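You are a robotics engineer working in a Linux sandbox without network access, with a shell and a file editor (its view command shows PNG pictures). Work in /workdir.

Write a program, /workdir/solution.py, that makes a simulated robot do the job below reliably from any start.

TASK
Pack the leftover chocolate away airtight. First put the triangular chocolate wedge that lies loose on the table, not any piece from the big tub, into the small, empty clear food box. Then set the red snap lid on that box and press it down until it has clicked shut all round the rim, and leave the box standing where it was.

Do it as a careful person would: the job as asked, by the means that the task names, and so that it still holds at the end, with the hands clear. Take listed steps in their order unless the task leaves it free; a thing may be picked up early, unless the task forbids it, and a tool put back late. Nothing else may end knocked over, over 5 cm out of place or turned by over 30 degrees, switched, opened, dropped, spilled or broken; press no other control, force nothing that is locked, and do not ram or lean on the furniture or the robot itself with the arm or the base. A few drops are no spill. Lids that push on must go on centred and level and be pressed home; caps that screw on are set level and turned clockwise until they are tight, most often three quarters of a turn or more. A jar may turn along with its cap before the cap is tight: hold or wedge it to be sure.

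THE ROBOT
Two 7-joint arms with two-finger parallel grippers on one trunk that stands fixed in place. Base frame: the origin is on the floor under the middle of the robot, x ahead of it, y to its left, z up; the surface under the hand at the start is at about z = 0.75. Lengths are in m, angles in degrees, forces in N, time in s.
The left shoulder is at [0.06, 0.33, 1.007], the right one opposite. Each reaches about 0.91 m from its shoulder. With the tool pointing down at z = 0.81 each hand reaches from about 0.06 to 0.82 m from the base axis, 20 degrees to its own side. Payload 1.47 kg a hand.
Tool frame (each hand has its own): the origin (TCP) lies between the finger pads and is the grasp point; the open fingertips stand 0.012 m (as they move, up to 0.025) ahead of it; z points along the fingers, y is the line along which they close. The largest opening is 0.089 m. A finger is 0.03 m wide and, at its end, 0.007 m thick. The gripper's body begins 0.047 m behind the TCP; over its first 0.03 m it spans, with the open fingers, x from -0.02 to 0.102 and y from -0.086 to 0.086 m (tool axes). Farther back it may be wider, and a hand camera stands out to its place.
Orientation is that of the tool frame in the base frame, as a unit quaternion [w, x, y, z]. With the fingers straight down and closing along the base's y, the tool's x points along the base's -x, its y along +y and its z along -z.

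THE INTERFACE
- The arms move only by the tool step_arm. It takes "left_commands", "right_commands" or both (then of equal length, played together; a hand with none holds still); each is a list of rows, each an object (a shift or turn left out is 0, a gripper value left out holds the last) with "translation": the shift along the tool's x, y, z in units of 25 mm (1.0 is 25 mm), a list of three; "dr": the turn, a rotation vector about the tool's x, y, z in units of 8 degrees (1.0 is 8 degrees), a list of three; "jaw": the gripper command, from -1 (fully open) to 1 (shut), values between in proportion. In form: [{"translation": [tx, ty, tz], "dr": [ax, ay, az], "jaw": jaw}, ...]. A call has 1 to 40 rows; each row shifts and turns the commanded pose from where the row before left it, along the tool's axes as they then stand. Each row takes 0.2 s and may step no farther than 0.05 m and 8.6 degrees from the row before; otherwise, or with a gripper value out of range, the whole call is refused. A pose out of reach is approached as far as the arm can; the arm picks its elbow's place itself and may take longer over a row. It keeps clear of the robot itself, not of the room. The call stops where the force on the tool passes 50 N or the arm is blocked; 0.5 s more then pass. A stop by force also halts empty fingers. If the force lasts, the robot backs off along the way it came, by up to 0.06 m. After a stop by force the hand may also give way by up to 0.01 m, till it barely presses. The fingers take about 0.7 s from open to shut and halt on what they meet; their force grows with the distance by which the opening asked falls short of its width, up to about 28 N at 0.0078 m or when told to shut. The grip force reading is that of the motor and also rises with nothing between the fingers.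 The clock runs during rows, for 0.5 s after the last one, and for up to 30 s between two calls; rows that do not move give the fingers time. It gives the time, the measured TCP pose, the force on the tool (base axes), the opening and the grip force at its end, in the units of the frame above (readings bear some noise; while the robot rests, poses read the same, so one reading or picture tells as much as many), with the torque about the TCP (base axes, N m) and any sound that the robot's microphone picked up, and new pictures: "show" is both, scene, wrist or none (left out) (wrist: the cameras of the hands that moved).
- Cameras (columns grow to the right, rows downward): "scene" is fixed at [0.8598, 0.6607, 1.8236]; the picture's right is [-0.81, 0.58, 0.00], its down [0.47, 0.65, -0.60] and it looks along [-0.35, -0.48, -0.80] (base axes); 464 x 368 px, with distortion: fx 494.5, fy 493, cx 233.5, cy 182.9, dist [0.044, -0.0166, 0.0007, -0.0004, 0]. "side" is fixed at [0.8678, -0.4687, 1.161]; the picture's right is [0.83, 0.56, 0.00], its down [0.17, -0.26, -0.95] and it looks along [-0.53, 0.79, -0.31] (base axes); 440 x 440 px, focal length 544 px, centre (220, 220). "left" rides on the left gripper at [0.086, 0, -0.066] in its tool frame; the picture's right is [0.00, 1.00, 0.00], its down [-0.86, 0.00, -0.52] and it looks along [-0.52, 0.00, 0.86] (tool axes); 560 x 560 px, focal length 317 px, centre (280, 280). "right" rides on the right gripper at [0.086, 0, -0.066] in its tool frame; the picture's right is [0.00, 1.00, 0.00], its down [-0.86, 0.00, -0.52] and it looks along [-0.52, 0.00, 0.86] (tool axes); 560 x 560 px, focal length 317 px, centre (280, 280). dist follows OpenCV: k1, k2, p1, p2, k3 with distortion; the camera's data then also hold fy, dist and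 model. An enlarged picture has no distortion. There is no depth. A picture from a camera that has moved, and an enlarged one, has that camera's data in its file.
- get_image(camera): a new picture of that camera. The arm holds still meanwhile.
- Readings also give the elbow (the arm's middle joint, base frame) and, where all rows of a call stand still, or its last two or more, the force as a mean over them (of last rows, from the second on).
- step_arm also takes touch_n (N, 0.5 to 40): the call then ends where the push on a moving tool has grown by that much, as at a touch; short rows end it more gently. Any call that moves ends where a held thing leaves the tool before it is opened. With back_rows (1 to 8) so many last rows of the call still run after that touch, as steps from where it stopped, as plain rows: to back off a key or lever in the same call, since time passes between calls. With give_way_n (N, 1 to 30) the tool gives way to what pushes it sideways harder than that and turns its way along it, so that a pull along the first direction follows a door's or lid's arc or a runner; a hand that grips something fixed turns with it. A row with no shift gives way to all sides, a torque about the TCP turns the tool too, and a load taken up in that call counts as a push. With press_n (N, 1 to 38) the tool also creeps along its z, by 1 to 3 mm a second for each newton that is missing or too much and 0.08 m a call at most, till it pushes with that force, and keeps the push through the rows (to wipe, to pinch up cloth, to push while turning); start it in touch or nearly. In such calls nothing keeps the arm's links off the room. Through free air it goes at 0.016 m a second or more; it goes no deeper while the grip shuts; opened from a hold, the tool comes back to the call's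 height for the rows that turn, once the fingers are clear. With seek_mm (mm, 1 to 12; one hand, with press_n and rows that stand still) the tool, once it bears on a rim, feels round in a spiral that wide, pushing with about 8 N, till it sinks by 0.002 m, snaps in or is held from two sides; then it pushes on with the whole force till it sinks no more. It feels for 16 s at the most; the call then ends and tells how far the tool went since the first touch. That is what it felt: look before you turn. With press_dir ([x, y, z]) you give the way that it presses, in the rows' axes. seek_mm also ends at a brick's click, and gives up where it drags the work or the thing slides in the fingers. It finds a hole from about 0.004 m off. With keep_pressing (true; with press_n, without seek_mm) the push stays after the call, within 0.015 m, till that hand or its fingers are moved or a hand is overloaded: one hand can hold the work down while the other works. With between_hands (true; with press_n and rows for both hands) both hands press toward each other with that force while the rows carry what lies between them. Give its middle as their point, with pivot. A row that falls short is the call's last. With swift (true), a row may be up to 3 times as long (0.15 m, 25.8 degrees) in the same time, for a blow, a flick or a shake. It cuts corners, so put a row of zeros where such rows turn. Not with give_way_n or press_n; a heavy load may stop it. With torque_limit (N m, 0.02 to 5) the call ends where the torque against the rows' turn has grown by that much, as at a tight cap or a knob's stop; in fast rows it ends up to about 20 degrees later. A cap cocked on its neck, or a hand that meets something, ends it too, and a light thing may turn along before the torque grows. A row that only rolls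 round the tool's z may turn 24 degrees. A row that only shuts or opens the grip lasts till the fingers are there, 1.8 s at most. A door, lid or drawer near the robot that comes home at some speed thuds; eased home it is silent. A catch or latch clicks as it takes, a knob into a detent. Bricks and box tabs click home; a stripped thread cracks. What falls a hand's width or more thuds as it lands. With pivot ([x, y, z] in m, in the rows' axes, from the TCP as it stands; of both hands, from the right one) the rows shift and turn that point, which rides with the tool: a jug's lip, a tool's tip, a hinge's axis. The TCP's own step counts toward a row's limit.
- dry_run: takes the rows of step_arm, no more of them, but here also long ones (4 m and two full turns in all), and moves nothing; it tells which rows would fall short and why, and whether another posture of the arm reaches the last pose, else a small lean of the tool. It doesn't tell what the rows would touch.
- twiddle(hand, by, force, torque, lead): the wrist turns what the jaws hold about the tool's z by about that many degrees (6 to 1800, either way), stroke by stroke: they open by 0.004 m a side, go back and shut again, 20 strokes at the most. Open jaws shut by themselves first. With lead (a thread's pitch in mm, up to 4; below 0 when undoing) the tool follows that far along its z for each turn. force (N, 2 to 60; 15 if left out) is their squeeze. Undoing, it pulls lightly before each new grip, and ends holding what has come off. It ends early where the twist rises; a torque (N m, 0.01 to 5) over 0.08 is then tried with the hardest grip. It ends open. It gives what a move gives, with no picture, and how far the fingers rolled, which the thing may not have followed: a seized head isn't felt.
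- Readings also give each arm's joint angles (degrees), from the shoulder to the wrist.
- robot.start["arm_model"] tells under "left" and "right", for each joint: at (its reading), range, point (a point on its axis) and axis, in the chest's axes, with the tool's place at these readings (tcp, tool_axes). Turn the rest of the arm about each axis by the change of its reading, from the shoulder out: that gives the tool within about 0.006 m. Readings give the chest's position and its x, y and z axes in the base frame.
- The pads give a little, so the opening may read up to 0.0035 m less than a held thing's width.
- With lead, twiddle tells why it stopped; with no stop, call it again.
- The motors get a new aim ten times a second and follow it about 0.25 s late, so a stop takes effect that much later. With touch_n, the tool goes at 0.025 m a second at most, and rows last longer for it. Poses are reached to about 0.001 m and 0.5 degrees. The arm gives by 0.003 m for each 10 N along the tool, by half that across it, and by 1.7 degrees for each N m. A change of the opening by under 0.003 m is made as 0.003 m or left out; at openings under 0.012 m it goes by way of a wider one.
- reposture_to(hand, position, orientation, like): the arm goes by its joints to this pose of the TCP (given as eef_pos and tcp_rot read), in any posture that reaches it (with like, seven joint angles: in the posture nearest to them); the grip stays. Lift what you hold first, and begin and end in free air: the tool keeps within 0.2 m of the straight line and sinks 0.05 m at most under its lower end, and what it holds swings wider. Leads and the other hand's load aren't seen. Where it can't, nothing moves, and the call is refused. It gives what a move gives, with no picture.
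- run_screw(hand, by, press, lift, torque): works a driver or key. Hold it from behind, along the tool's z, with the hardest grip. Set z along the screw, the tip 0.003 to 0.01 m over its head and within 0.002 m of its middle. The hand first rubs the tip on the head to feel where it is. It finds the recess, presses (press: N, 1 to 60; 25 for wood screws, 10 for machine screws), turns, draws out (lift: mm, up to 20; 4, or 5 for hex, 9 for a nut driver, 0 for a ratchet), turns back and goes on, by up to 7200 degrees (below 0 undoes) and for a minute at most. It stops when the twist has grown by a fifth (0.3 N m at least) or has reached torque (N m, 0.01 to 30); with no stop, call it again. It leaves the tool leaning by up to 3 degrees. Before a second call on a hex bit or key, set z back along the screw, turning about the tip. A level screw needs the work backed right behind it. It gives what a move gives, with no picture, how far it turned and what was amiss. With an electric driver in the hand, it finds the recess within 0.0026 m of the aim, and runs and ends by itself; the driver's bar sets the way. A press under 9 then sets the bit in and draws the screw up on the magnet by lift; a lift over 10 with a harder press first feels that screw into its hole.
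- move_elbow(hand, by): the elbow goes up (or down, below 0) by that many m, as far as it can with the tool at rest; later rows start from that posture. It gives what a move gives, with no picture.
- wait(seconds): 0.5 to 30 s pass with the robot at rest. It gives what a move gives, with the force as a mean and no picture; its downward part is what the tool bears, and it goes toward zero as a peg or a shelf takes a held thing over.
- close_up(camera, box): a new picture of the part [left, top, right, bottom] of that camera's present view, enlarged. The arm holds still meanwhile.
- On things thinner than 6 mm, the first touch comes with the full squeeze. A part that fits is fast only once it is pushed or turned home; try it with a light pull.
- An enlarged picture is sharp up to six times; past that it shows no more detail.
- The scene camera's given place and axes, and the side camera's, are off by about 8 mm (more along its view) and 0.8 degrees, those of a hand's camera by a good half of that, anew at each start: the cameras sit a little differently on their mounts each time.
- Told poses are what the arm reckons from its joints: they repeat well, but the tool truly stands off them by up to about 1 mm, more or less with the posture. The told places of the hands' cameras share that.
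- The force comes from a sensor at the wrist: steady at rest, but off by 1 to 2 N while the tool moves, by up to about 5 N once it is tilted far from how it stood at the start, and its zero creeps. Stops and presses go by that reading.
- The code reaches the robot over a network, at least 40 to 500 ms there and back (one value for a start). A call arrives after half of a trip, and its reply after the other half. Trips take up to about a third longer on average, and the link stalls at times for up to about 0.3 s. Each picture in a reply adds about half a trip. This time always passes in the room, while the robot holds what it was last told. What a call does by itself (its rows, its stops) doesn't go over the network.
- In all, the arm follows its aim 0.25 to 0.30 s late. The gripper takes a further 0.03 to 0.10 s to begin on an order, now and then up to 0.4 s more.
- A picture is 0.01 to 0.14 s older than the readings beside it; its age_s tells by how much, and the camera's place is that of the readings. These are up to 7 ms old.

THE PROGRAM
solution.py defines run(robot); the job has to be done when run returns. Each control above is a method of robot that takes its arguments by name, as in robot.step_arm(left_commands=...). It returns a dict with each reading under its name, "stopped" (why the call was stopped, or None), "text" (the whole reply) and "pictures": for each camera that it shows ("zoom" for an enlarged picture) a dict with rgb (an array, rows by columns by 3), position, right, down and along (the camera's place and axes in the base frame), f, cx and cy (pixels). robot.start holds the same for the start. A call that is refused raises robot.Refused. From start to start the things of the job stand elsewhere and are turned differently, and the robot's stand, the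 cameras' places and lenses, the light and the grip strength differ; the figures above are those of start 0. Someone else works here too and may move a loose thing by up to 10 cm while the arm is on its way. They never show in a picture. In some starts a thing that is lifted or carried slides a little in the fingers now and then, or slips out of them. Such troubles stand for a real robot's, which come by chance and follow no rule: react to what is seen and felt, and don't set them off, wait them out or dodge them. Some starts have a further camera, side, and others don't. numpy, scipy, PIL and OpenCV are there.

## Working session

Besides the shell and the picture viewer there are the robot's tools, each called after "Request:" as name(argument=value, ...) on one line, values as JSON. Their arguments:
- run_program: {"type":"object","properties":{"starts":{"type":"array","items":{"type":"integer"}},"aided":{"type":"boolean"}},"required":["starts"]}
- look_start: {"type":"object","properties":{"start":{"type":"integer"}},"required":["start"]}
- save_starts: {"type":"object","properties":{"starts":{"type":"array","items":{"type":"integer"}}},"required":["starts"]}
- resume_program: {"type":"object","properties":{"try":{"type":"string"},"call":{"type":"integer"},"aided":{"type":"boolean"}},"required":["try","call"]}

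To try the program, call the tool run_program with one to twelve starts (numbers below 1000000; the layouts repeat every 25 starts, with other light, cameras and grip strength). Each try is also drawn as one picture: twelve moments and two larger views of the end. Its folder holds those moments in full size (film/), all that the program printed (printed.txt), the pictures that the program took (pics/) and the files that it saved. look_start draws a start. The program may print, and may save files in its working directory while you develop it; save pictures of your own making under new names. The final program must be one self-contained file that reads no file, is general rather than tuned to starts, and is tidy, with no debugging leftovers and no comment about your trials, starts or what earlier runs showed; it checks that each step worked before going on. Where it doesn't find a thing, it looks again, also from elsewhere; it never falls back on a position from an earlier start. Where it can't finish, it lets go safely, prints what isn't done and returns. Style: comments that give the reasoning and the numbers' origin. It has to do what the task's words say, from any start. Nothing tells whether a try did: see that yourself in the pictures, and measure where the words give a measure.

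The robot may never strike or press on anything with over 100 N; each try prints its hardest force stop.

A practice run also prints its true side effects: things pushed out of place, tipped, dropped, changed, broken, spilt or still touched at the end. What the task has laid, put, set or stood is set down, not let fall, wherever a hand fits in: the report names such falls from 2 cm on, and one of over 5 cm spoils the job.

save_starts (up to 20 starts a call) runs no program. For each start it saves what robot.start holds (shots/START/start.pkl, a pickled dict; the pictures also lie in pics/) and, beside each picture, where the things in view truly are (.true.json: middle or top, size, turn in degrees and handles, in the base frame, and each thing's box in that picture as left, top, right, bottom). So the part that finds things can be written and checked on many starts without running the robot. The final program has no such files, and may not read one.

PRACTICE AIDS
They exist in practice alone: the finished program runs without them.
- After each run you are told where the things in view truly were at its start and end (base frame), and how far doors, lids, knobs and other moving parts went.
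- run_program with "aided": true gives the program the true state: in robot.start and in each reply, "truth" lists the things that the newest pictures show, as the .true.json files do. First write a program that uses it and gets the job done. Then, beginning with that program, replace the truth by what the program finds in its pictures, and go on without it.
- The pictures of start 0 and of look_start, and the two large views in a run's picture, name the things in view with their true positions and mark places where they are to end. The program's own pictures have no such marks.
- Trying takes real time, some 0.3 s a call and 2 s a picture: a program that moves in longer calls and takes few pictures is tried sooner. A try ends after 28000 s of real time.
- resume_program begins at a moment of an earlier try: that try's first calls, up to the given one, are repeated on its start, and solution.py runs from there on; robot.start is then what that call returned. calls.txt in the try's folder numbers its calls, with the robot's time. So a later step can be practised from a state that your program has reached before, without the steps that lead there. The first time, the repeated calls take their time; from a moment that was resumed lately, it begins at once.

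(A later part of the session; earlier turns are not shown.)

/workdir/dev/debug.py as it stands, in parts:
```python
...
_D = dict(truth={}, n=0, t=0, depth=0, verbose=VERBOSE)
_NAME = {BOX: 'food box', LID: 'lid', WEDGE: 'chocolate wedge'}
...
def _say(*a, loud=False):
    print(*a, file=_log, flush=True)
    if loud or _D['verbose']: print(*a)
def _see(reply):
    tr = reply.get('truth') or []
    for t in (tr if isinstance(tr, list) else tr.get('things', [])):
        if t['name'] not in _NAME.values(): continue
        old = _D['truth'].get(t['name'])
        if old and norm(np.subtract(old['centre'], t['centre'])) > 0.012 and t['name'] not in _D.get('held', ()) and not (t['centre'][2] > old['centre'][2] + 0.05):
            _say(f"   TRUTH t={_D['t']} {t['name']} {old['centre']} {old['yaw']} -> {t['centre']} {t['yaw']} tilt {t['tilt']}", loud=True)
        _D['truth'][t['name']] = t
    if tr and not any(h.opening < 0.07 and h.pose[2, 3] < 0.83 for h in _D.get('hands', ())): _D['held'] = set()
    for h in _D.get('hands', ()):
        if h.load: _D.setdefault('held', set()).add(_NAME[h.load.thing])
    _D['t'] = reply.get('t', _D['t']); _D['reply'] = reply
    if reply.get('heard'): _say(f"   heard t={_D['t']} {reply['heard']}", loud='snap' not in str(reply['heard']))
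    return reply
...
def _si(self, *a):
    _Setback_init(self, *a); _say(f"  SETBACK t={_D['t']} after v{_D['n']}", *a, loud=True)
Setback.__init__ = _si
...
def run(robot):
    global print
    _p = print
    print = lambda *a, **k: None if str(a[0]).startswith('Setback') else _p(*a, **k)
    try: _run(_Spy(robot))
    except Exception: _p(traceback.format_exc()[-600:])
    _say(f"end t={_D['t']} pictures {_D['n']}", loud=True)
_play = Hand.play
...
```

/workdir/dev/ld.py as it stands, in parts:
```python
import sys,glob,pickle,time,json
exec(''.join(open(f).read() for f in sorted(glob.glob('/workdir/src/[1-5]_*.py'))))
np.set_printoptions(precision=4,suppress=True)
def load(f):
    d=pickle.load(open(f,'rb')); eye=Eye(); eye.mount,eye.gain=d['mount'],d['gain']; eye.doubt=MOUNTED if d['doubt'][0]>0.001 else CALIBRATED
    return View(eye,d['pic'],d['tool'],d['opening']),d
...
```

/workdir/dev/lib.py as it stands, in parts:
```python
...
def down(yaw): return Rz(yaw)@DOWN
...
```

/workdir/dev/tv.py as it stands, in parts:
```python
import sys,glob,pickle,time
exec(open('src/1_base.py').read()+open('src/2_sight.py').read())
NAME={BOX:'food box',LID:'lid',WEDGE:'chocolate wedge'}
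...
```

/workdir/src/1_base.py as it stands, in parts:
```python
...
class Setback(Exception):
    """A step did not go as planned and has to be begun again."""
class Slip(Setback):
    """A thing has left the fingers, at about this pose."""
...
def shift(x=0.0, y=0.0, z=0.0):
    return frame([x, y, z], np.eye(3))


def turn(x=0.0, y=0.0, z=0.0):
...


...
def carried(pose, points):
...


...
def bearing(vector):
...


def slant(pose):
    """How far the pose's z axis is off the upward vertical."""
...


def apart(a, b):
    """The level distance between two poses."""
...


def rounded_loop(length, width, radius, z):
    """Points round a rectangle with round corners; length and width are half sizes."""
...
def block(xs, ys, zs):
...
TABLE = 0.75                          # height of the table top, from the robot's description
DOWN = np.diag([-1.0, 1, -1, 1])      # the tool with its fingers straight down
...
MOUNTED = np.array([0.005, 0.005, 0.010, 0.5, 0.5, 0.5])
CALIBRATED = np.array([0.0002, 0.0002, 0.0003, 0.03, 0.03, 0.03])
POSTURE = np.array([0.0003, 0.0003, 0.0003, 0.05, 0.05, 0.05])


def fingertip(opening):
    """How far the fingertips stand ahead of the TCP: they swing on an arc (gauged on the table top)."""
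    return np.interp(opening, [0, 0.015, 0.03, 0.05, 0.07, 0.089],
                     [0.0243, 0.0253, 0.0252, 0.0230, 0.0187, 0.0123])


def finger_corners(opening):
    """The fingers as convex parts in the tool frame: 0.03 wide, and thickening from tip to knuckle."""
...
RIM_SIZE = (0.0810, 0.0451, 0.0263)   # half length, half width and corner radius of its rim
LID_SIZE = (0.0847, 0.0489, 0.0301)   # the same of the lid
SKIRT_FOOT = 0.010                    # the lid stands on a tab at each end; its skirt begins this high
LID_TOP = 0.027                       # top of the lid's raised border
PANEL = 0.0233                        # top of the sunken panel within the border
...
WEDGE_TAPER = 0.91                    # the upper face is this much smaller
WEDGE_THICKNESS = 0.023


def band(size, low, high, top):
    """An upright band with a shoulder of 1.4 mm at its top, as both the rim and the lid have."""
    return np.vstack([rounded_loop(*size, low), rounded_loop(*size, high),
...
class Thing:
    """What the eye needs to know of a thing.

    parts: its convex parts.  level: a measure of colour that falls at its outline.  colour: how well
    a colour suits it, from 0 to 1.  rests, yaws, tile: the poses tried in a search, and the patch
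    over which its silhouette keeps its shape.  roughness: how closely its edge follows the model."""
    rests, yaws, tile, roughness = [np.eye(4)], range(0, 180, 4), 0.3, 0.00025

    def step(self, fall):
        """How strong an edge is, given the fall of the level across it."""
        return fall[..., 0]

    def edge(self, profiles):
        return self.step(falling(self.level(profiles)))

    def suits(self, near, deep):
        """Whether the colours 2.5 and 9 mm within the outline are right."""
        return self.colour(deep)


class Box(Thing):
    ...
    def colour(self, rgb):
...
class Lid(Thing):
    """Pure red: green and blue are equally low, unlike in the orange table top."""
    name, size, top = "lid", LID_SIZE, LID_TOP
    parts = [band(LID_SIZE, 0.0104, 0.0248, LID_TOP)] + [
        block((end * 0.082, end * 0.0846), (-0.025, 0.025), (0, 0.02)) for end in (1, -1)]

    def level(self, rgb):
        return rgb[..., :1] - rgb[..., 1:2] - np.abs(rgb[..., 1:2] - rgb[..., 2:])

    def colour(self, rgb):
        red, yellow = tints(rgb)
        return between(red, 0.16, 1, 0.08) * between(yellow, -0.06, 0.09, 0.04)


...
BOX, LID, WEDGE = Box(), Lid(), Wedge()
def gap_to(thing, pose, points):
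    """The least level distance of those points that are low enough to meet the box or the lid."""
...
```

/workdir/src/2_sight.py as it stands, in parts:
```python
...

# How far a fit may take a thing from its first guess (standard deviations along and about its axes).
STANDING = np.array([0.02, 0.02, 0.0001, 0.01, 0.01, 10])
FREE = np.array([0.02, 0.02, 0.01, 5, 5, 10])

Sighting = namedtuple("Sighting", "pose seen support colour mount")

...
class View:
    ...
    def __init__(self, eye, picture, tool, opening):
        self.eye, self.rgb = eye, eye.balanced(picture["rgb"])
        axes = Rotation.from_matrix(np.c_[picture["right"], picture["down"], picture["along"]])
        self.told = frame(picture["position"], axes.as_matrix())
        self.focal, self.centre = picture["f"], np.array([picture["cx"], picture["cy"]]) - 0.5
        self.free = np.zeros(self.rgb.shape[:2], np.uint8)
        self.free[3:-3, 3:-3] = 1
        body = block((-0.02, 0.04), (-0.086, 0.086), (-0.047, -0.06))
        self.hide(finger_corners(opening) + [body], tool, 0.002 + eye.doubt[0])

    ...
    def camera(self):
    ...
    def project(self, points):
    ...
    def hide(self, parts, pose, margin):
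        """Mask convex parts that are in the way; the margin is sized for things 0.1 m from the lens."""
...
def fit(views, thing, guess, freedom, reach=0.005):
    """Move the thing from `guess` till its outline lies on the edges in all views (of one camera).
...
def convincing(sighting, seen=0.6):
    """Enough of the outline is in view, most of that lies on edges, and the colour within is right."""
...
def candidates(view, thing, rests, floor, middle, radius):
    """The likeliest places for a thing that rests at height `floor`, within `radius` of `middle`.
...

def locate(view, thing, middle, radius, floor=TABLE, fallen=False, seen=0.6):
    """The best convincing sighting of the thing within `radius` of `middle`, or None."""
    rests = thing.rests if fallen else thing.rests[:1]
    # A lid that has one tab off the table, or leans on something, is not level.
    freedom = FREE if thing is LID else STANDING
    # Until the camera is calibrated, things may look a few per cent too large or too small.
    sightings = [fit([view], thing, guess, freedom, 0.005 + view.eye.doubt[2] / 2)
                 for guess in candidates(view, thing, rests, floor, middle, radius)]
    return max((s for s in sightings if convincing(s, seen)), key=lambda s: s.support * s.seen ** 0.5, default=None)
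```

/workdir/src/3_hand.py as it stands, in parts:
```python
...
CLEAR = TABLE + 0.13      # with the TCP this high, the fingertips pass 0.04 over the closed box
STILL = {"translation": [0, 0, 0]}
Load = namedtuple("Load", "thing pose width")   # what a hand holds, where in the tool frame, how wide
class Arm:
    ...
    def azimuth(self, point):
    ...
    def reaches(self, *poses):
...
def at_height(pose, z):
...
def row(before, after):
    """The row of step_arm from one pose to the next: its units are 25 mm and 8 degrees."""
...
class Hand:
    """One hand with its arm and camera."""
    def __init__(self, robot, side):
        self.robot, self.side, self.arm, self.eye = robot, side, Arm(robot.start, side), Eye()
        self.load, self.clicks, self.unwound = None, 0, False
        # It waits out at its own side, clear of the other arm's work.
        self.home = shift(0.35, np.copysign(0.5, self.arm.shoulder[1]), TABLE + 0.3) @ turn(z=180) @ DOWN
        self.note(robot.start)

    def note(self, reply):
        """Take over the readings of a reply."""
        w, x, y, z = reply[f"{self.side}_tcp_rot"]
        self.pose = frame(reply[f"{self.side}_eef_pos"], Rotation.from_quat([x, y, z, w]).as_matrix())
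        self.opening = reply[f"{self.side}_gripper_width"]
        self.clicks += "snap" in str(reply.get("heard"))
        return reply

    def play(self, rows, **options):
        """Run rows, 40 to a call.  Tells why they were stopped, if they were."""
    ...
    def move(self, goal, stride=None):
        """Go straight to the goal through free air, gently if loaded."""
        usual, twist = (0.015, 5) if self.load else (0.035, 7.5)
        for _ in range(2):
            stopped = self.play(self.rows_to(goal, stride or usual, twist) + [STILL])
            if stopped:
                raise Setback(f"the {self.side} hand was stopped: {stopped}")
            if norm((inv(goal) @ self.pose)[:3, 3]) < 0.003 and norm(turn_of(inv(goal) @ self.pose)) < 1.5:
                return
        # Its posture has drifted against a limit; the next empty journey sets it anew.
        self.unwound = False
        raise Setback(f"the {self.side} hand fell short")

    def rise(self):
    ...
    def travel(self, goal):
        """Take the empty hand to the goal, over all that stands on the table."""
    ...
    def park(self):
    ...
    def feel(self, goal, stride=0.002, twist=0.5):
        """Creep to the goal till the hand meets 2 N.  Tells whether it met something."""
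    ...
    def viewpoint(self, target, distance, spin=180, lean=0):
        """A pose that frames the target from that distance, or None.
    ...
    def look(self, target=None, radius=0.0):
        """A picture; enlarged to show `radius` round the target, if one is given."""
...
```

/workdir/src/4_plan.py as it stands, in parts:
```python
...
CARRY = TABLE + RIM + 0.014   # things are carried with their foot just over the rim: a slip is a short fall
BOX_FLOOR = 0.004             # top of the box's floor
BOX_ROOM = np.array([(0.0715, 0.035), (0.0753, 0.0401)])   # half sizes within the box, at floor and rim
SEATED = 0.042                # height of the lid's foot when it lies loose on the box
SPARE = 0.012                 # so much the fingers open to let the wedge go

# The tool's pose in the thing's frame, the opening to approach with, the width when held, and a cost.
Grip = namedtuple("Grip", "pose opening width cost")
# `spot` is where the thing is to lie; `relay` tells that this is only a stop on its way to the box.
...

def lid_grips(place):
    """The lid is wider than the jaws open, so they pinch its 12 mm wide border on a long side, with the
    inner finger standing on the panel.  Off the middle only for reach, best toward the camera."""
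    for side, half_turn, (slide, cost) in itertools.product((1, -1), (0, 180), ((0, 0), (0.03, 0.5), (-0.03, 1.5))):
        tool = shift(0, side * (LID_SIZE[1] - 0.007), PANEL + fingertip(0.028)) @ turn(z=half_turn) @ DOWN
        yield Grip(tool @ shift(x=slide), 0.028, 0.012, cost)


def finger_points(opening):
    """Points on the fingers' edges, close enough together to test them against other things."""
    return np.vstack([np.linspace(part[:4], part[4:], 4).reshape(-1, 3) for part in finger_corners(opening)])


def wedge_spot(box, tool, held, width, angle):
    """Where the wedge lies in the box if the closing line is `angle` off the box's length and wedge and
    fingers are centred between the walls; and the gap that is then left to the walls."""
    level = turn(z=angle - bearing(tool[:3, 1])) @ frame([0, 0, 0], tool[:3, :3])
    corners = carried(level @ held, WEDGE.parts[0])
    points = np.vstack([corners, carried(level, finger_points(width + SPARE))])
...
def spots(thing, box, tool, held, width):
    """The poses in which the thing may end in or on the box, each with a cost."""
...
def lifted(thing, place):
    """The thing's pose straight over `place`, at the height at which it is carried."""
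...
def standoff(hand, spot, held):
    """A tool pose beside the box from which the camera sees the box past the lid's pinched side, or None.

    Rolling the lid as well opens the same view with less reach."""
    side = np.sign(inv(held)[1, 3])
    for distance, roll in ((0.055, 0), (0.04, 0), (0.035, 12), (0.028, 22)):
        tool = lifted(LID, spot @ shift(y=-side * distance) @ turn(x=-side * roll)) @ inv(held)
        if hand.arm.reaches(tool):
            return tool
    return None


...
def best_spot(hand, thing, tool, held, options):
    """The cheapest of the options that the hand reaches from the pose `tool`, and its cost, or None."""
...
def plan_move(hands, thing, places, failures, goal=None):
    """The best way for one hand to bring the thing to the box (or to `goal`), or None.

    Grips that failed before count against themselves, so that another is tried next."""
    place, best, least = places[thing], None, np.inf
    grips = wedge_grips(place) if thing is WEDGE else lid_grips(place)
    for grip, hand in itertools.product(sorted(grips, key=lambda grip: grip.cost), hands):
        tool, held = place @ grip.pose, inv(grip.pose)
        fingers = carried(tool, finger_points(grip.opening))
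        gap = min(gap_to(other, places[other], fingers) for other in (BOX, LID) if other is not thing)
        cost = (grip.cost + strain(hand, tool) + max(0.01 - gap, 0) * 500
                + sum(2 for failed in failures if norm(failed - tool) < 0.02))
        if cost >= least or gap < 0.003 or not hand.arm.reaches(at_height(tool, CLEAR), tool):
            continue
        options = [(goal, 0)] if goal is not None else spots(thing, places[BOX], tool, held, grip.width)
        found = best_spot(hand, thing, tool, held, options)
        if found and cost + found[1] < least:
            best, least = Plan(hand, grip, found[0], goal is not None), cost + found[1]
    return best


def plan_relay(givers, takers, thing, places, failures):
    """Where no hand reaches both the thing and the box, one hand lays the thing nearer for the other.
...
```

```bash
cd /workdir && cp -r src src_030 && python - <<'EOF'
import re
s=open('src/2_sight.py').read()
old=s[s.index('def locate('):]
new='''def red_patches(view, middle, radius):
    """Poses for a lid that may lie at any height or lean on the box, from the red patches in the picture.

    A patch's length tells how far off it is; its slope is tried five ways and left to a wide fit."""
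    red = cv2.morphologyEx((LID.colour(view.rgb) > 0.5) * view.free, cv2.MORPH_OPEN, np.ones((3, 3)))
    for contour in cv2.findContours(red, cv2.RETR_EXTERNAL, cv2.CHAIN_APPROX_NONE)[0]:
        lens, pixels = view.camera[:3, 3], contour[:, 0]
        rays = np.c_[(pixels - view.centre) / view.focal, np.ones(len(pixels))] @ view.camera[:3, :3].T
        flat = lens[:2] + rays[:, :2] * (TABLE + LID_TOP - lens[2]) / np.minimum(rays[:, 2:], -0.1)
        centre, sides, angle = cv2.minAreaRect(flat.astype(np.float32))
        scale = 2 * LID_SIZE[0] / max(*sides, 0.01)
        if 0.6 < scale < 1.2 and norm(np.subtract(centre, middle[:2])) < radius + 0.03:
            top = shift(*lens + scale * (np.r_[centre, TABLE + LID_TOP] - lens))
            for roll, pitch in ((0, 0), (40, 0), (-40, 0), (0, 20), (0, -20)):
                guess = top @ turn(z=angle + 90 * np.argmax(sides)) @ turn(roll, pitch) @ shift(z=-LID_TOP)
                yield fit([view], LID, guess, 3 * FREE, 0.02).pose


def locate(view, thing, middle, radius, floor=TABLE, fallen=False, seen=0.6):
    """The best convincing sighting of the thing within `radius` of `middle`, or None."""
    guesses = candidates(view, thing, thing.rests if fallen else thing.rests[:1], floor, middle, radius)
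    if thing is LID:
        guesses += red_patches(view, middle, radius)
    # Until the camera is calibrated, things may look a few per cent too large or too small.
    sightings = [fit([view], thing, guess, FREE if thing is LID else STANDING, 0.005 + view.eye.doubt[2] / 2)
                 for guess in guesses]
    return max((s for s in sightings if convincing(s, seen)), key=lambda s: s.support * s.seen ** 0.5, default=None)
'''
open('src/2_sight.py','w').write(s.replace(old,new))
EOF
cat > dev/tl.py <<'EOF'
exec(open('/workdir/dev/ld.py').read())
for f in sys.argv[1:]:
    v,d=load(f); t=d['truth'].get('lid')
    if not t: continue
    t0=time.time(); s=locate(v,LID,np.array(t['centre'])+[0.03,-0.03,0],0.13); dt=time.time()-t0
    vis=v.free[tuple(np.clip(np.round(v.project(np.array(t['centre']))[::-1]),0,559).astype(int))]
    if s: print(f[-18:],f"seen {s.seen:.2f} sup {s.support:.2f} err {np.round(1000*(carried(s.pose,[0,0,0.0183])-t['centre']),1)} yaw {bearing(s.pose[:3,0]):.0f}/{t['yaw']} tilt {slant(s.pose):.1f}/{t['tilt']} low {carried(s.pose,np.vstack(LID.parts))[:,2].min():.4f} {dt:.1f}s")
    else: print(f[-18:],'NONE centre visible',vis,f'{dt:.1f}s')
EOF
export OMP_NUM_THREADS=1 OPENBLAS_NUM_THREADS=1; python dev/tl.py runs/030_start3/v1[4789].pkl runs/030_start3/v2[0-4].pkl runs/030_start6/v2[1-8].pkl runs/030_start0/v{01,02,11,16,20}.pkl
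```

```text
030_start3/v14.pkl seen 1.00 sup 1.00 err [-1.9  1.   1.3] yaw 90/-90.0 tilt 0.4/0 low 0.7504 0.3s
030_start3/v17.pkl NONE centre visible 0 0.2s
030_start3/v18.pkl seen 1.00 sup 0.97 err [-3.3  2.5  0.7] yaw 100/-80.0 tilt 41.7/42 low 0.7509 0.3s
030_start3/v19.pkl seen 1.00 sup 0.95 err [-2.6  1.9 -1.5] yaw 100/-80.0 tilt 41.6/42 low 0.7488 0.3s
030_start3/v20.pkl seen 1.00 sup 0.95 err [-2.2 -2.2 -2.4] yaw 99/-80.0 tilt 41.9/42 low 0.7477 0.3s
030_start3/v21.pkl NONE centre visible 0 0.0s
030_start3/v22.pkl NONE centre visible 0 0.0s
030_start3/v23.pkl NONE centre visible 0 0.1s
030_start3/v24.pkl seen 0.90 sup 0.92 err [-3.1  2.3 -1.2] yaw 99/-80.0 tilt 41.6/42 low 0.7488 0.3s
030_start6/v21.pkl seen 1.00 sup 0.99 err [-1.2  1.3  0.9] yaw 171/-9.0 tilt 8.8/10 low 0.7933 0.3s
030_start6/v22.pkl seen 1.00 sup 0.94 err [ 0.5 -0.   3. ] yaw 171/-9.0 tilt 11.6/10 low 0.7945 0.3s
030_start6/v23.pkl seen 0.78 sup 0.98 err [ 1.1  0.6 -3.3] yaw 170/-9.0 tilt 11.3/10 low 0.7884 0.3s
030_start6/v24.pkl seen 1.00 sup 0.99 err [-0.3  1.6  0.3] yaw 170/-9.0 tilt 12.4/10 low 0.7909 0.3s
030_start6/v25.pkl NONE centre visible 0 0.0s
030_start6/v26.pkl NONE centre visible 0 0.0s
030_start6/v27.pkl seen 1.00 sup 0.98 err [-1.3  0.4  0.3] yaw 170/-9.0 tilt 10.8/10 low 0.7924 0.3s
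030_start6/v28.pkl seen 1.00 sup 0.95 err [ 0.4  0.4 -0.1] yaw 171/-9.0 tilt 12.7/10 low 0.7895 0.3s
030_start0/v01.pkl seen 0.60 sup 0.98 err [-1.6 -2.3 -1.1] yaw 90/-90.0 tilt 1.3/0 low 0.7467 0.2s
030_start0/v02.pkl seen 1.00 sup 0.96 err [ 3.5 -4.9 -0.9] yaw 90/-90.0 tilt 0.8/0 low 0.7476 0.3s
030_start0/v11.pkl seen 1.00 sup 1.00 err [-0.7 -0.2  0.8] yaw 90/-90.0 tilt 0.1/0 low 0.7505 0.3s
030_start0/v16.pkl seen 0.93 sup 1.00 err [-0.4 -0.   0. ] yaw 10/10.0 tilt 0.7/0 low 0.7922 0.3s
030_start0/v20.pkl seen 0.88 sup 1.00 err [ 0.3 -0.7  0.8] yaw 10/10.0 tilt 1.3/0 low 0.7908 0.3s
```

```bash
cd /workdir && python - <<'EOF'
def sub(f,old,new):
    s=open(f).read(); assert s.count(old)==1,(f,old[:60],s.count(old)); open(f,'w').write(s.replace(old,new))
# ---- base
sub('src/1_base.py','''def fingertip(opening):''','''PALM = block((-0.02, 0.04), (-0.086, 0.086), (-0.047, -0.06))   # the near end of the gripper's body


def fingertip(opening):''')
sub('src/1_base.py','''POSTURE = np.array([0.0003, 0.0003, 0.0003, 0.05, 0.05, 0.05])


PALM''','''POSTURE = np.array([0.0003, 0.0003, 0.0003, 0.05, 0.05, 0.05])
PALM''')
sub('src/2_sight.py','''        body = block((-0.02, 0.04), (-0.086, 0.086), (-0.047, -0.06))
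        self.hide(finger_corners(opening) + [body], tool, 0.002 + eye.doubt[0])''','''        self.hide(finger_corners(opening) + [PALM], tool, 0.002 + eye.doubt[0])''')
sub('src/2_sight.py','((0, 0), (40, 0), (-40, 0), (0, 20), (0, -20))','((0, 0), (40, 0), (-40, 0), (0, 20), (0, -20), (180, 0))')
sub('src/2_sight.py','@ turn(roll, pitch) @ shift(z=-LID_TOP)','@ turn(roll, pitch) @ shift(z=-0.02)')
sub('src/2_sight.py','tried five ways','tried six ways')
sub('src/3_hand.py','(0.015, 5) if self.load','(0.022, 6) if self.load')
# ---- plan
sub('src/4_plan.py','''# The tool's pose in the thing's frame, the opening to approach with, the width when held, and a cost.
Grip = namedtuple("Grip", "pose opening width cost")''','''# The tool's pose in the thing's frame, the opening to approach with, the width when held, a cost, and
# how the thing will turn in the tool's frame as the fingers close.
Grip = namedtuple("Grip", "pose opening width cost settle", defaults=[np.eye(4)])''')
s=open('src/4_plan.py').read()
old=s[s.index('def lid_grips'):s.index('def finger_points')]
sub('src/4_plan.py',old,'''def lid_grips(place):
    """The lid is wider than the jaws open, so they pinch its 12 mm wide border on a long side, with the
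    inner finger standing on the panel.  Off the middle only for reach, best toward the camera.

    On the upper border of a leaning lid the tool may stand up to 24 degrees nearer upright than the lid's
    normal: the closing pads then swing the lid square to themselves."""
    for side, half_turn, (slide, cost) in itertools.product((1, -1), (0, 180), ((0, 0), (0.03, 0.5), (-0.03, 1.5))):
        tool = shift(0, side * (LID_SIZE[1] - 0.007), PANEL + fingertip(0.028)) @ turn(z=half_turn) @ DOWN
        square, notch = tool @ shift(x=slide), shift(0, side * (LID_SIZE[1] - 0.012), PANEL)
        slope = np.degrees(np.arcsin(side * place[2, 1]))
        for lag in (0, 8, 16, 24):
            if lag <= max(slope, 0):
                pose = notch @ turn(x=-side * lag) @ inv(notch) @ square
                # A high border is easier to get at than a low one.
                yield Grip(pose, 0.028, 0.012, cost + lag / 8 + max(-slope, 0) / 10, inv(square) @ pose)


''')
sub('src/4_plan.py','((0.055, 0), (0.04, 0), (0.035, 12), (0.028, 22))','((0.035, 10), (0.028, 22))')
sub('src/4_plan.py','''    Rolling the lid as well opens the same view with less reach."""''','''    Rolling the lid opens that view while its middle stays over the box."""''')
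sub('src/4_plan.py','''        tool, held = place @ grip.pose, inv(grip.pose)
        fingers = carried(tool, finger_points(grip.opening))
        gap = min(gap_to(other, places[other], fingers) for other in (BOX, LID) if other is not thing)''','''        tool, held = place @ grip.pose, grip.settle @ inv(grip.pose)
        points = carried(tool, np.vstack([finger_points(grip.opening), PALM]))
        gap = min(gap_to(other, places[other], points) for other in (BOX, LID) if other is not thing)''')
sub('src/4_plan.py','''        if cost >= least or gap < 0.003 or not hand.arm.reaches(at_height(tool, CLEAR), tool):
            continue''','''        if (cost >= least or gap < 0.003 or points[:, 2].min() < TABLE + 0.001
                or not hand.arm.reaches(tool, tool @ shift(z=-HOVER), lifted(thing, tool @ held) @ inv(held))):
            continue''')
sub('src/4_plan.py','''SPARE = 0.012 ''','''HOVER = 0.045                 # from so far back the hand takes a last look before it grips
SPARE = 0.012 ''')
EOF
cat > src/5_job.py <<'EOF'


# ----------------------------------------------------------------------------------------- the job

ATTEMPTS = 30   # steps in all; the job takes three if nothing goes wrong
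PATIENCE = 4    # so often in a row may the same thing go wrong, slips aside
ROAM = 0.13     # someone may move a thing by 0.1 m, and a dropped thing slides a little
# Points of the table to look down on: (hand, x, y, spin).  The first two see all that the hands reach,
# the others see it again from elsewhere.
STATIONS = ((0, 0.58, 0.33, 180), (1, 0.58, -0.12, 180), (1, 0.62, 0.08, 150), (0, 0.62, 0.12, 210),
            (0, 0.55, 0.55, 150), (1, 0.5, -0.35, 210), (0, 0.45, 0.2, 120), (1, 0.42, 0.0, 240))


def top_of(thing, place):
    return carried(place, [0, 0, thing.top])


def lies_at(lid, height, tolerance):
    """Whether the lid lies level with its foot at this height."""
    return np.abs(carried(lid, rounded_loop(*LID_SIZE, 0))[:, 2] - height).max() < tolerance


def seated(lid):
    """Whether the lid is down round the rim: with its skirt on the rim it would lie 9 mm higher."""
    return lies_at(lid, TABLE + SEATED, 0.004)


class Job:
    def __init__(self, robot):
        self.robot, self.hands = robot, [Hand(robot, side) for side in ("left", "right")]
        self.hand = self.hands[0]
        self.places = {}       # where each thing was last seen
        self.sources = {}      # where each thing lay on the table when it was taken
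        self.failures = []     # tool poses at which a grip failed
        self.dropped = set()   # things that have slipped out of the fingers
        self.lost = None       # the thing that has just done so
        self.forces = [18, 28, 38]   # to press the lid with, in turn; push fits take up to 30 N
        self.packed = self.shut = False

    def use(self, hand):
        """One hand works at a time."""
        for other in self.hands:
            if other is not hand:
                other.park()
        self.hand = hand

    # ---- finding things

    def view_of(self, target, distance, spin=180, lean=0, radius=0.0):
        """A picture of the target, or None if the working hand cannot look at it so."""
        pose = self.hand.viewpoint(target, distance, spin, lean)
        if pose is None:
            return None
        self.hand.travel(pose)
        return self.hand.look(target if radius else None, radius)

    def survey(self, *things):
        """Look over the table till all these things have a known place."""
        for index, x, y, spin in STATIONS:
            missing = [thing for thing in things if thing not in self.places]
            if not missing:
                return
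            self.use(self.hands[index])
            view = self.view_of(np.array([x, y, TABLE]), 0.45, spin)
            for thing in missing if view else []:
                sighting = locate(view, thing, (x, y), 0.3, fallen=thing in self.dropped)
                # A thing that is partly hidden or cut off may be fitted the wrong way round.
                if sighting and sighting.seen > 0.85:
                    self.places[thing] = sighting.pose
        for thing in things:
            if thing not in self.places:
                raise Setback(f"the {thing.name} is nowhere to be seen")

    def inspect(self, thing):
        """Look at the thing from close by, and follow it if it has been moved."""
        for distance, spin in ((0.28, 180), (0.33, 150), (0.33, 210)):
            target = top_of(thing, self.places[thing])
            view = self.view_of(target, distance, spin)
            sighting = view and locate(view, thing, target, ROAM, fallen=thing in self.dropped)
            if sighting:
                self.places[thing] = sighting.pose
                if sighting.seen > 0.85:
                    return view, sighting
        del self.places[thing]
        raise Setback(f"the {thing.name} is not where it was seen")

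    def confirm(self, view, thing, tolerance):
        """Refine the thing's place in a close picture; it must still be where it was."""
        sighting = fit([view], thing, self.places[thing], thing.freedom)
        moved = norm(carried(sighting.pose, thing.parts[0]) - carried(self.places[thing], thing.parts[0]), axis=1).max()
        if not convincing(sighting, 0.3) or moved > tolerance:
            raise Setback(f"the {thing.name} has moved")
        self.places[thing] = sighting.pose

    def calibrate(self, thing):
        """Find the working camera's true place: only with that do views from three sides agree."""
        eye = self.hand.eye
        view, sighting = self.inspect(thing)
        views = [view]
        for spin, lean in ((110, 20), (250, 20)):
            eye.mount = sighting.mount
            view = self.view_of(top_of(thing, sighting.pose), 0.24, spin, lean, 0.115)
            if view:
                views.append(view)
                sighting = fit(views, thing, sighting.pose, thing.freedom, 0.011)
                if not convincing(sighting):
                    break
        if len(views) < 2 or not convincing(sighting):
            eye.mount = np.eye(4)
            raise Setback(f"the views of the {thing.name} do not agree")
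        eye.mount, eye.doubt, self.places[thing] = sighting.mount, CALIBRATED, sighting.pose

    # ---- taking and leaving

    def plan(self, thing, hands):
        return (plan_move(hands, thing, self.places, self.failures)
                or plan_relay(hands, self.hands, thing, self.places, self.failures))

    def take(self, thing):
        """Pick the thing up and lift it to the carrying height.  Returns the plan for it."""
        self.survey(BOX, LID, thing)
        # A lid that has fallen on the box hides it.
        hidden = LID in self.dropped and not lies_at(self.places[LID], TABLE, 0.012)
        plan = self.plan(thing, self.hands)
        if not plan:
            self.places = {BOX: self.places[BOX]} if hidden else {}
            raise Setback(f"no hand can bring the {thing.name} to the box")
        hand = plan.hand
        self.use(hand)
        if hand.eye.doubt is MOUNTED:
            self.calibrate(LID if hidden else BOX)
        self.inspect(thing)
        plan = self.plan(thing, [hand])
        if not plan:
            raise Setback(f"the {thing.name} is out of the {hand.side} hand's reach")
        grip = plan.grip
        hand.grip(grip.opening)
        hand.travel(self.places[thing] @ grip.pose @ shift(z=-HOVER))
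        self.confirm(hand.look(), thing, 0.008)

        tool = self.places[thing] @ grip.pose
        self.failures.append(tool)
        if thing is WEDGE:
            hand.feel(tool)
        elif not hand.feel(tool @ shift(z=-0.007), 0.004):
            hand.feel(tool @ shift(z=0.002), 0.001)
        # On the lid, a finger that missed the panel stands 3.7 mm higher, on the border.
        if (inv(hand.pose) @ tool)[2, 3] > (0.008 if thing is WEDGE else 0.0025):
            raise Setback(f"the fingers did not get down round the {thing.name}")
        self.confirm(hand.look(), thing, 0.006)
        # Shut in one go, the fingers would flick the light lid's shallow border out from between them.
        hand.grip(*np.linspace(grip.opening, grip.width + 0.001, 5)[1:], 0)
        if abs(hand.opening - grip.width) > (0.008 if thing is WEDGE else 0.004):
            hand.grip(grip.opening)
            raise Setback(f"the grip on the {thing.name} is wrong")
        if not hidden:
            self.sources[thing] = self.places[thing]
        held = grip.settle @ inv(hand.pose) @ self.places[thing]
        hand.load = Load(thing, held, hand.opening)
        hand.move(lifted(thing, hand.pose @ held) @ inv(held), 0.01)
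        self.failures.pop()
        return plan

    def look_past_load(self):
        """A picture that tells how the load now sits in the fingers, with the load masked out."""
        hand = self.hand
        view, (thing, held, width) = hand.look(), hand.load
        for reach in (0.005, 0.012):
            sighting = fit([view], thing, hand.pose @ held, FREE, reach)
            if convincing(sighting, 0.3):
                hand.load = Load(thing, inv(hand.pose) @ sighting.pose, width)
                view.hide(thing.parts, sighting.pose, 0.002)
                return view
        raise Setback(f"the {thing.name} has shifted too far in the fingers")

    def aim(self, spot):
        """Carry the load up to the box and see both in one picture.  Returns where the load is to go."""
        hand, thing = self.hand, self.hand.load.thing
        for _ in range(4):
            held = hand.load.pose
            tool = lifted(thing, spot) @ inv(held) if thing is WEDGE else standoff(hand, spot, held)
            if tool is None:
                break
            hand.move(tool)
            view = self.look_past_load()
            sighting = fit([view], BOX, self.places[BOX], STANDING)
            if not convincing(sighting, 0.2):
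                sighting = locate(view, BOX, self.places[BOX][:2, 3], ROAM, seen=0.25)
            if not sighting:
                break
            moved, self.places[BOX] = apart(sighting.pose, self.places[BOX]), sighting.pose
            _, held, width = hand.load
            found = best_spot(hand, thing, hand.pose, held, spots(thing, sighting.pose, hand.pose, held, width))
            if not found:
                break
            spot = found[0]
            if moved < 0.008:
                return spot
        del self.places[BOX]
        raise Setback("the box is no longer in sight or in reach")

    def let_go(self):
        """Open the fingers just enough, and draw them out upward.

        The arm is sprung by up to 2 mm after a touch; with that left in it, the opening fingers would
        drag the light things along."""
        hand, (thing, held, width) = self.hand, self.hand.load
        self.places[thing] = hand.pose @ held
        hand.move(shift(z=0.002) @ hand.pose)
        hand.load = None
        hand.grip(width + SPARE)
        hand.move(shift(z=0.01) @ hand.pose, 0.003)
        hand.rise()

    def set_down(self, place):
        """Lay the load on the table."""
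        hand, (thing, held, _) = self.hand, self.hand.load
        hand.move(at_height(hand.pose, max(hand.pose[2, 3], (lifted(thing, hand.pose @ held) @ inv(held))[2, 3])), 0.008)
        hand.move(lifted(thing, place) @ inv(held))
        hand.feel(shift(z=-0.006) @ place @ inv(held))
        self.let_go()

    # ---- the three steps

    def pack_wedge(self):
        if WEDGE in self.sources and self.check_wedge():
            return
        plan = self.take(WEDGE)
        if plan.relay:
            return self.set_down(plan.spot)
        hand, spot = self.hand, plan.spot
        for _ in range(3):
            spot = self.aim(spot)
            held = hand.load.pose
            hand.move(lifted(WEDGE, spot) @ inv(held))
            hand.feel(shift(z=-0.005) @ spot @ inv(held))
            # It meets the floor early if it has slid down the pads, by 0.019 at the most; stopped
            # higher than that, it has met the rim.
            if (hand.pose @ held)[2, 3] - spot[2, 3] < 0.019:
                return self.let_go()
            hand.move(at_height(hand.pose, (lifted(WEDGE, spot) @ inv(held))[2, 3]), 0.008)
        raise Setback("the wedge does not go into the box")

    def check_wedge(self):
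        """Look whether the wedge lies in the box."""
        self.survey(BOX)
        view, box = self.inspect(BOX)
        sighting = locate(view, WEDGE, box.pose[:2, 3], 0.07, TABLE + BOX_FLOOR, fallen=True)
        self.packed = bool(sighting) and all(np.abs((inv(box.pose) @ sighting.pose)[:2, 3]) < BOX_ROOM[0])
        return self.packed

    def lay_lid(self):
        plan = self.take(LID)
        if plan.relay:
            return self.set_down(plan.spot)
        hand, spot = self.hand, plan.spot
        for each in self.hands:
            each.clicked = False
        for _ in range(5):
            spot = self.aim(spot)
            self.hook_on(spot)
            self.look_past_load()
            if seated(hand.pose @ hand.load.pose):
                self.let_go()
                return self.inspect(LID)
            hand.move(at_height(hand.pose, (lifted(LID, spot) @ inv(hand.load.pose))[2, 3]), 0.005)
        raise Setback("the lid does not go onto the box")

    def hook_on(self, spot):
        """Lay the lid on as one does by hand: hook the pinched side over the rim, pull it home, which
        squares the light box up with it, then let the far side down.  This allows for 2 mm of error."""
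        hand, held = self.hand, self.hand.load.pose
        side = np.sign(inv(held)[1, 3])
        hinge = shift(0, side * RIM_SIZE[1], SKIRT_FOOT)

        def tool(outward, height, roll):
            return spot @ shift(0, side * outward, height) @ hinge @ turn(x=-side * roll) @ inv(hinge) @ inv(held)

        # Seated, the skirt overlaps the rim by 9 mm; 6 mm higher it hooks by 3 mm.
        hand.move(tool(0.002, CARRY - TABLE - SEATED, 7))
        for pose in (tool(0.002, 0.012, 7), tool(0.002, 0.006, 7), tool(-0.0012, 0.006, 7), tool(-0.001, 0.005, 0),
                     tool(-0.0006, -0.002, 0)):
            if hand.feel(pose, 0.002 if pose[2, 3] < hand.pose[2, 3] - 0.015 else 0.0012, 1):
                break

    def press_lid(self):
        """Press the middle of the panel with the shut fingers, then each end, where the tabs are.

        The lid is shut if it has clicked since it was laid on and still lies down all round the rim."""
        for along, share in ((0, 1), (0.045, 0.8), (-0.045, 0.8)):
            self.press(along, share * self.forces[0])
        self.inspect(LID)
        self.shut = any(hand.clicked for hand in self.hands) and seated(self.places[LID])
        if not self.shut:
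            self.forces.pop(0)

    def press(self, along, force):
        point = carried(self.places[LID], [along, 0, PANEL])
        for back, hand in itertools.product((0, 12, 24), sorted(self.hands, key=lambda hand: hand is not self.hand)):
            tool = (shift(*point) @ turn(z=hand.arm.azimuth(point)) @ turn(y=-back) @ turn(z=180) @ DOWN
                    @ shift(z=-fingertip(0)))
            if hand.arm.reaches(at_height(tool, CLEAR), tool):
                break
        else:
            raise Setback("no hand reaches the lid")
        self.use(hand)
        hand.grip(0)
        hand.travel(at_height(tool, CLEAR))
        self.confirm(hand.look(), LID, 0.015)
        if hand.feel(shift(z=0.006) @ tool, 0.004) or not hand.feel(shift(z=-0.005) @ tool, 0.001):
            raise Setback("the lid is not under the fingers")
        hand.play([STILL] * 8, press_n=force, press_dir=(-tool[2, :3]).tolist())
        hand.play([row(tool, shift(z=0.005) @ tool)] * 5)

    # ---- the whole

    def get_clear(self):
        """Lay what is still held back where it came from, and rise."""
        if self.hand.load:
            self.set_down(self.sources[self.hand.load.thing])
        self.hand.rise()

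    def step(self):
        """Do whatever comes next."""
        self.get_clear()
        if not self.packed:
            return self.pack_wedge()
        if self.lost:
            self.lost = False
            self.inspect(LID)
        self.survey(LID)
        return self.press_lid() if seated(self.places[LID]) else self.lay_lid()

    def attempt(self, action):
        """Tells what went wrong in the action, if anything did."""
        try:
            action()
        except (Setback, self.robot.Refused) as setback:
            print(f"Setback: {setback}.")
            if isinstance(setback, Slip):
                self.dropped.add(setback.thing)
                self.places[setback.thing] = at_height(setback.pose, TABLE)
            self.lost = LID in self.places
            return setback
        return None

    def work(self):
        troubles = []
        for _ in range(ATTEMPTS):
            setback = self.attempt(self.step)
            troubles = troubles + [str(setback)] if setback and not isinstance(setback, Slip) else []
            if self.shut or not self.forces or (troubles and troubles.count(troubles[-1]) == PATIENCE):
                break
        for action in (self.get_clear, self.hand.park):
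            any(self.attempt(action) is None for _ in range(3))


def run(robot):
    job = Job(robot)
    job.work()
    if job.shut:
        print("Done: the wedge is in the box and the lid has clicked shut.")
    elif job.packed:
        print("Not done: the wedge is in the box, but the lid is not snapped shut on it.")
    else:
        print("Not done: the wedge is not in the box, and the lid is not on it.")
EOF
python - <<'EOF'
def sub(f,old,new):
    s=open(f).read(); assert s.count(old)==1,(f,old[:60],s.count(old)); open(f,'w').write(s.replace(old,new))
sub('src/3_hand.py','self.load, self.clicks, self.unwound = None, 0, False','self.load, self.clicked, self.unwound = None, False, False')
sub('src/3_hand.py','self.clicks += "snap"','self.clicked |= "snap"')
sub('src/2_sight.py','''# How far a fit may take a thing from its first guess (standard deviations along and about its axes).
STANDING = np.array([0.02, 0.02, 0.0001, 0.01, 0.01, 10])
FREE = np.array([0.02, 0.02, 0.01, 5, 5, 10])

''','')
sub('src/2_sight.py','FREE if thing is LID else STANDING, 0.005','thing.freedom, 0.005')
sub('src/1_base.py','''WEDGE_THICKNESS = 0.023
''','''WEDGE_THICKNESS = 0.023
# How far a fit may take a thing from its first guess (standard deviations along and about its axes).
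STANDING = np.array([0.02, 0.02, 0.0001, 0.01, 0.01, 10])
FREE = np.array([0.02, 0.02, 0.01, 5, 5, 10])
''')
sub('src/1_base.py','''    rests, yaws, tile, roughness = [np.eye(4)], range(0, 180, 4), 0.3, 0.00025
''','''    rests, yaws, tile, roughness, freedom = [np.eye(4)], range(0, 180, 4), 0.3, 0.00025, STANDING
''')
sub('src/1_base.py','''name, size, top = "lid", LID_SIZE, LID_TOP''','''name, size, top, freedom = "lid", LID_SIZE, LID_TOP, FREE''')
EOF
grep -n "STANDING\|freedom" src/*.py | cut -c1-170
```

```text
src/1_base.py:132:STANDING = np.array([0.02, 0.02, 0.0001, 0.01, 0.01, 10])
src/1_base.py:163:    rests, yaws, tile, roughness, freedom = [np.eye(4)], range(0, 180, 4), 0.3, 0.00025, STANDING
src/1_base.py:195:    name, size, top, freedom = "lid", LID_SIZE, LID_TOP, FREE
src/2_sight.py:107:def fit(views, thing, guess, freedom, reach=0.005):
src/2_sight.py:115:    spread = np.concatenate([freedom, CALIBRATED if thing is WEDGE else eye.doubt] + [POSTURE] * len(views))
src/2_sight.py:251:    sightings = [fit([view], thing, guess, thing.freedom, 0.005 + view.eye.doubt[2] / 2)
src/5_job.py:89:        sighting = fit([view], thing, self.places[thing], thing.freedom)
src/5_job.py:105:                sighting = fit(views, thing, sighting.pose, thing.freedom, 0.011)
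src/5_job.py:186:            sighting = fit([view], BOX, self.places[BOX], STANDING)
```

```bash
cd /workdir && python - <<'EOF'
def sub(f,old,new):
    s=open(f).read(); assert s.count(old)==1,(f,old[:60],s.count(old)); open(f,'w').write(s.replace(old,new))
sub('src/5_job.py','''        self.lost = None       # the thing that has just done so
''','''        self.unsure = False    # whether the lid may have moved in a setback
''')
sub('src/5_job.py','''        if self.lost:
            self.lost = False
''','''        if self.unsure:
            self.unsure = False
''')
sub('src/5_job.py','self.lost = LID in self.places','self.unsure = self.packed and LID in self.places')
sub('src/5_job.py','hidden = LID in self.dropped and','hidden = LID in self.sources and')
EOF
cat > dev/build.sh <<'EOF'
#!/bin/bash
# build.sh [0|1] [lid drops] [wedge drops]: with the development wrapper (quiet / verbose); no argument: the final program
cd /workdir; cat src/[1-5]_*.py > solution.py
if [ -n "$1" ]; then echo "VERBOSE = $1; SABOTAGE = {'lid': ${2:-0}, 'wedge': ${3:-0}}" >> solution.py; cat dev/debug.py >> solution.py; fi
EOF
cat >> dev/debug.py <<'EOF'
_play2 = Hand.play
def play(self, rows, **k):
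    rng = _D.setdefault('rng', np.random.default_rng(int(abs(self.pose).sum() * 1e6)))
    if self.load and SABOTAGE[self.load.thing.name] > 0 and not k and len(rows) > 3:
        level = norm(np.sum([r['translation'] for r in rows], axis=0)[:2]) > 1
        if level and rng.random() < 0.6:
            SABOTAGE[self.load.thing.name] -= 1
            cut = int(np.clip(len(rows) - 2 - rng.integers(0, 9), 1, len(rows) - 2))
            rows = [dict(r) for r in rows[:cut + 2]]
            rows[cut]['jaw'] = 1 - 2 * (self.opening + 0.012) / 0.089
            _say(f"  sabotage at row {cut}")
            rows += [STILL, STILL, {'jaw': 1}]
    return _play2(self, rows, **k)
Hand.play = play
_inspect = Job.inspect
def inspect(self, thing):
    n = _D.get('slips', 0) != _D.get('told', 0)
    try: return _inspect(self, thing)
    finally:
        if n:
            _D['told'] = _D['slips']; b = _D['truth'].get('food box'); t = _D['truth'].get(_D['slipped'])
            if b and t:
                rel = turn(z=-b['yaw'])[:3, :3] @ np.subtract(t['centre'], b['centre'])
                _say(f"   FELL rel {np.round(rel[:2], 3)} z {t['centre'][2]} yaw {(t['yaw'] - b['yaw'] + 90) % 180 - 90:.0f} tilt {t['tilt']} box {b['centre'][:2]} {b['yaw']}", loud=True)
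Job.inspect = inspect
_slip = Slip.__init__
def slip(self, thing, pose):
    _D['slips'] = _D.get('slips', 0) + 1; _D['slipped'] = _NAME[thing]; _slip(self, thing, pose)
Slip.__init__ = slip
EOF
python - <<'EOF'
s=open('/workdir/dev/debug.py').read()
s=s.replace('''_say(f"  SETBACK t={_D['t']} after v{_D['n']}", *a, loud=True)''','''_say(f"  SETBACK t={_D['t']} v{_D['n']}", *a, loud='slipped' not in a[0] or not _D['truth'])''')
s=s.replace('''tilt {t['tilt']}", loud=True)
        _D['truth']''','''tilt {t['tilt']}", loud=t['name'] != _D.get('slipped'))
        _D['truth']''')
s=s.replace('''    _say(f"end t={_D['t']} pictures {_D['n']}", loud=True)''','''    _say(f"end t={_D['t']} pictures {_D['n']}", *[f"{n[-3:]} {t['centre']} {t['yaw']}" for n, t in _D['truth'].items() if n == 'lid'], loud=True)''')
open('/workdir/dev/debug.py','w').write(s)
EOF
export OMP_NUM_THREADS=1 OPENBLAS_NUM_THREADS=1; cat dev/tp.py; python dev/tp.py 2>&1 | tail -30 | cut -c1-150; dev/build.sh 0
```

```text
import sys,glob,pickle,time,json
exec(''.join(open(f).read() for f in sorted(glob.glob('src/[1-4]_*.py'))))
class R: pass
def layout(s):
    T={}
    for f in glob.glob(f'shots/{s}/pics/*.true.json'):
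        for t in json.load(open(f))['things']: T[t['name']]=t
    P={th:shift(*T[n]['centre'][:2],TABLE)@turn(z=T[n]['yaw']) for th,n in ((BOX,'food box'),(LID,'lid'),(WEDGE,'chocolate wedge'))}
    P[WEDGE]=P[WEDGE]@shift(-0.0073,-0.003)
    r=R(); r.start=pickle.load(open(f'shots/{s}/start.pkl','rb'))
    return [Hand(r,'left'),Hand(r,'right')],P
if __name__=='__main__':
  for s in range(25):
    H,P=layout(s); o=f'{s:2d}'
    for th in (WEDGE,LID):
        t0=time.time(); p=plan_move(H,th,P,[]) or plan_relay(H,H,th,P,[])
        if not p: o+=' | NONE'; continue
        a=p.hand.arm; t=P[th]@p.grip.pose; e=p.spot@p.grip.pose
        o+=f' | {p.hand.side[0]} w{p.grip.width:.3f} c{p.grip.cost:.1f} yaw {a.attitude(t)[3]:4.0f}->{a.attitude(e)[3]:4.0f} j4 {a.posture(t)[3]:3.0f} {a.posture(e)[3]:3.0f} j7 {a.posture(t)[6]:4.0f} {a.posture(e)[6]:4.0f} {"RELAY" if p.relay else ""} {time.time()-t0:.1f}s'
        if th is WEDGE: o+=f' gap {1000*wedge_spot(P[BOX],t,inv(p.grip.pose),p.grip.width,bearing(e[:3,1])-bearing(P[BOX][:3,0]))[1]:.1f}'
    print(o,flush=True)
 0 | l w0.058 c0.0 yaw   45-> 110 j4  79 123 j7 -119  -48  0.1s gap 7.7 | l w0.012 c0.0 yaw   90-> 190 j4  92 115 j7  -55   36  0.1s
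 1 | l w0.058 c0.0 yaw  175-> 259 j4 102 111 j7  -18   89  0.1s gap 7.7 | l w0.012 c0.0 yaw   90-> 159 j4  74 111 j7  -49   -6  0.2s
 2 | l w0.058 c0.0 yaw  165-> 218 j4 106  56 j7   10   62  0.3s gap 7.7 | r w0.012 c0.0 yaw   90-> 118 j4  95  50 j7  103   93  0.1s
 3 | l w0.058 c2.0 yaw  141-> 188 j4  95  56 j7  -49   49  0.8s gap 7.3 | r w0.012 c0.0 yaw   90->  98 j4 130  71 j7  106  106  0.1s
 4 | l w0.058 c0.0 yaw  168-> 199 j4  93 127 j7   -4   36  0.1s gap 7.7 | l w0.012 c0.0 yaw   90->  99 j4  79 133 j7  -50  -62  0.1s
 5 | l w0.058 c0.0 yaw  126-> 129 j4  78 124 j7  -39  -30  0.0s gap 7.7 | l w0.012 c0.0 yaw   90-> 209 j4  89 115 j7  -54   53  0.1s
 6 | l w0.058 c0.0 yaw  197-> 261 j4  89 109 j7   26  108  0.1s gap 7.3 | r w0.012 c0.0 yaw   90-> 171 j4 127  89 j7  109   47  0.0s
 7 | l w0.058 c0.0 yaw  204-> 193 j4  90 111 j7   34   45  0.1s gap 7.7 | r w0.012 c0.0 yaw  270-> 273 j4 140 104 j7  -72  -52  0.1s
 8 | l w0.058 c0.0 yaw  194-> 198 j4 125  67 j7   -4   25  0.1s gap 7.7 | l w0.012 c0.0 yaw   90->  98 j4  57  81 j7  -52  -74  0.2s
 9 | l w0.058 c0.0 yaw  239-> 191 j4 124 103 j7   58   28  0.1s gap 7.7 | r w0.012 c0.0 yaw  270-> 271 j4 102  47 j7  -73  -47  0.1s
10 | l w0.058 c0.0 yaw  128-> 171 j4 106  96 j7  -57    5  0.1s gap 7.7 | l w0.012 c0.0 yaw   90->  71 j4  94 106 j7  -56  -96  0.1s
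11 | l w0.058 c0.0 yaw   85-> 150 j4 131  96 j7  -91  -23  0.1s gap 7.7 | l w0.012 c0.5 yaw  270-> 230 j4  53  99 j7  130   52  0.3s
12 | l w0.058 c0.0 yaw  102-> 192 j4 108 125 j7  -72   48  0.1s gap 7.7 | r w0.012 c0.0 yaw  270-> 272 j4 105 102 j7  -70  -51  0.0s
13 | l w0.058 c0.0 yaw  108-> 111 j4 124 143 j7  -35  -63  0.3s gap 7.7 | l w0.012 c0.0 yaw   90-> 191 j4  81 138 j7  -44   23  0.1s
14 | l w0.058 c0.0 yaw  241-> 176 j4  83 116 j7   85   31  0.1s gap 7.7 | r w0.012 c0.0 yaw  270-> 256 j4 114  97 j7  -76  -39  0.1s
15 | l w0.052 c0.0 yaw  149->  74 j4 123 125 j7  -31  -92  0.1s gap 5.7 | l w0.012 c0.0 yaw   90-> 184 j4  89 120 j7  -54   22  0.1s
16 | l w0.058 c0.0 yaw  140-> 117 j4  43  82 j7  -48  -45  0.1s gap 7.7 | l w0.012 c0.0 yaw  270-> 197 j4  55  88 j7  128   32  0.2s
17 | l w0.058 c0.0 yaw  242-> 282 j4  80 101 j7   42  115  0.1s gap 7.3 | l w0.012 c0.0 yaw   90-> 192 j4  92  95 j7  -55   28  0.1s
18 | l w0.058 c0.0 yaw  249-> 200 j4  95  74 j7  105   41  0.4s gap 7.7 | l w0.012 c0.0 yaw   90-> 100 j4  62  85 j7  -39  -57  0.1s
19 | l w0.058 c0.0 yaw  105-> 144 j4 120 112 j7  -69  -11  0.1s gap 7.7 | r w0.012 c0.0 yaw  270-> 224 j4 119  76 j7  -79    1  0.1s
20 | l w0.058 c0.0 yaw  120-> 154 j4  91 123 j7  -52   -1  0.1s gap 7.7 | r w0.012 c0.0 yaw  270-> 234 j4 124  84 j7  -66   -5  0.1s
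21 | l w0.058 c0.0 yaw  208-> 220 j4 104 114 j7   26   56  0.1s gap 7.7 | l w0.012 c0.0 yaw   90-> 120 j4  76 119 j7  -49  -41  0.1s
22 | l w0.058 c0.0 yaw  178-> 258 j4 111  99 j7   -0   95  0.1s gap 7.7 | l w0.012 c0.0 yaw   90-> 158 j4  58  98 j7  -52   -1  0.1s
23 | l w0.058 c0.0 yaw  169->  89 j4 109 108 j7   -6  -59  0.1s gap 7.7 | l w0.012 c0.0 yaw   90-> 169 j4  88 102 j7  -32   25  0.1s
24 | l w0.058 c0.0 yaw  210-> 132 j4  73 106 j7   34  -27  0.1s gap 7.7 | r w0.012 c0.0 yaw  270-> 212 j4  96  46 j7  -67   12  0.1s
```

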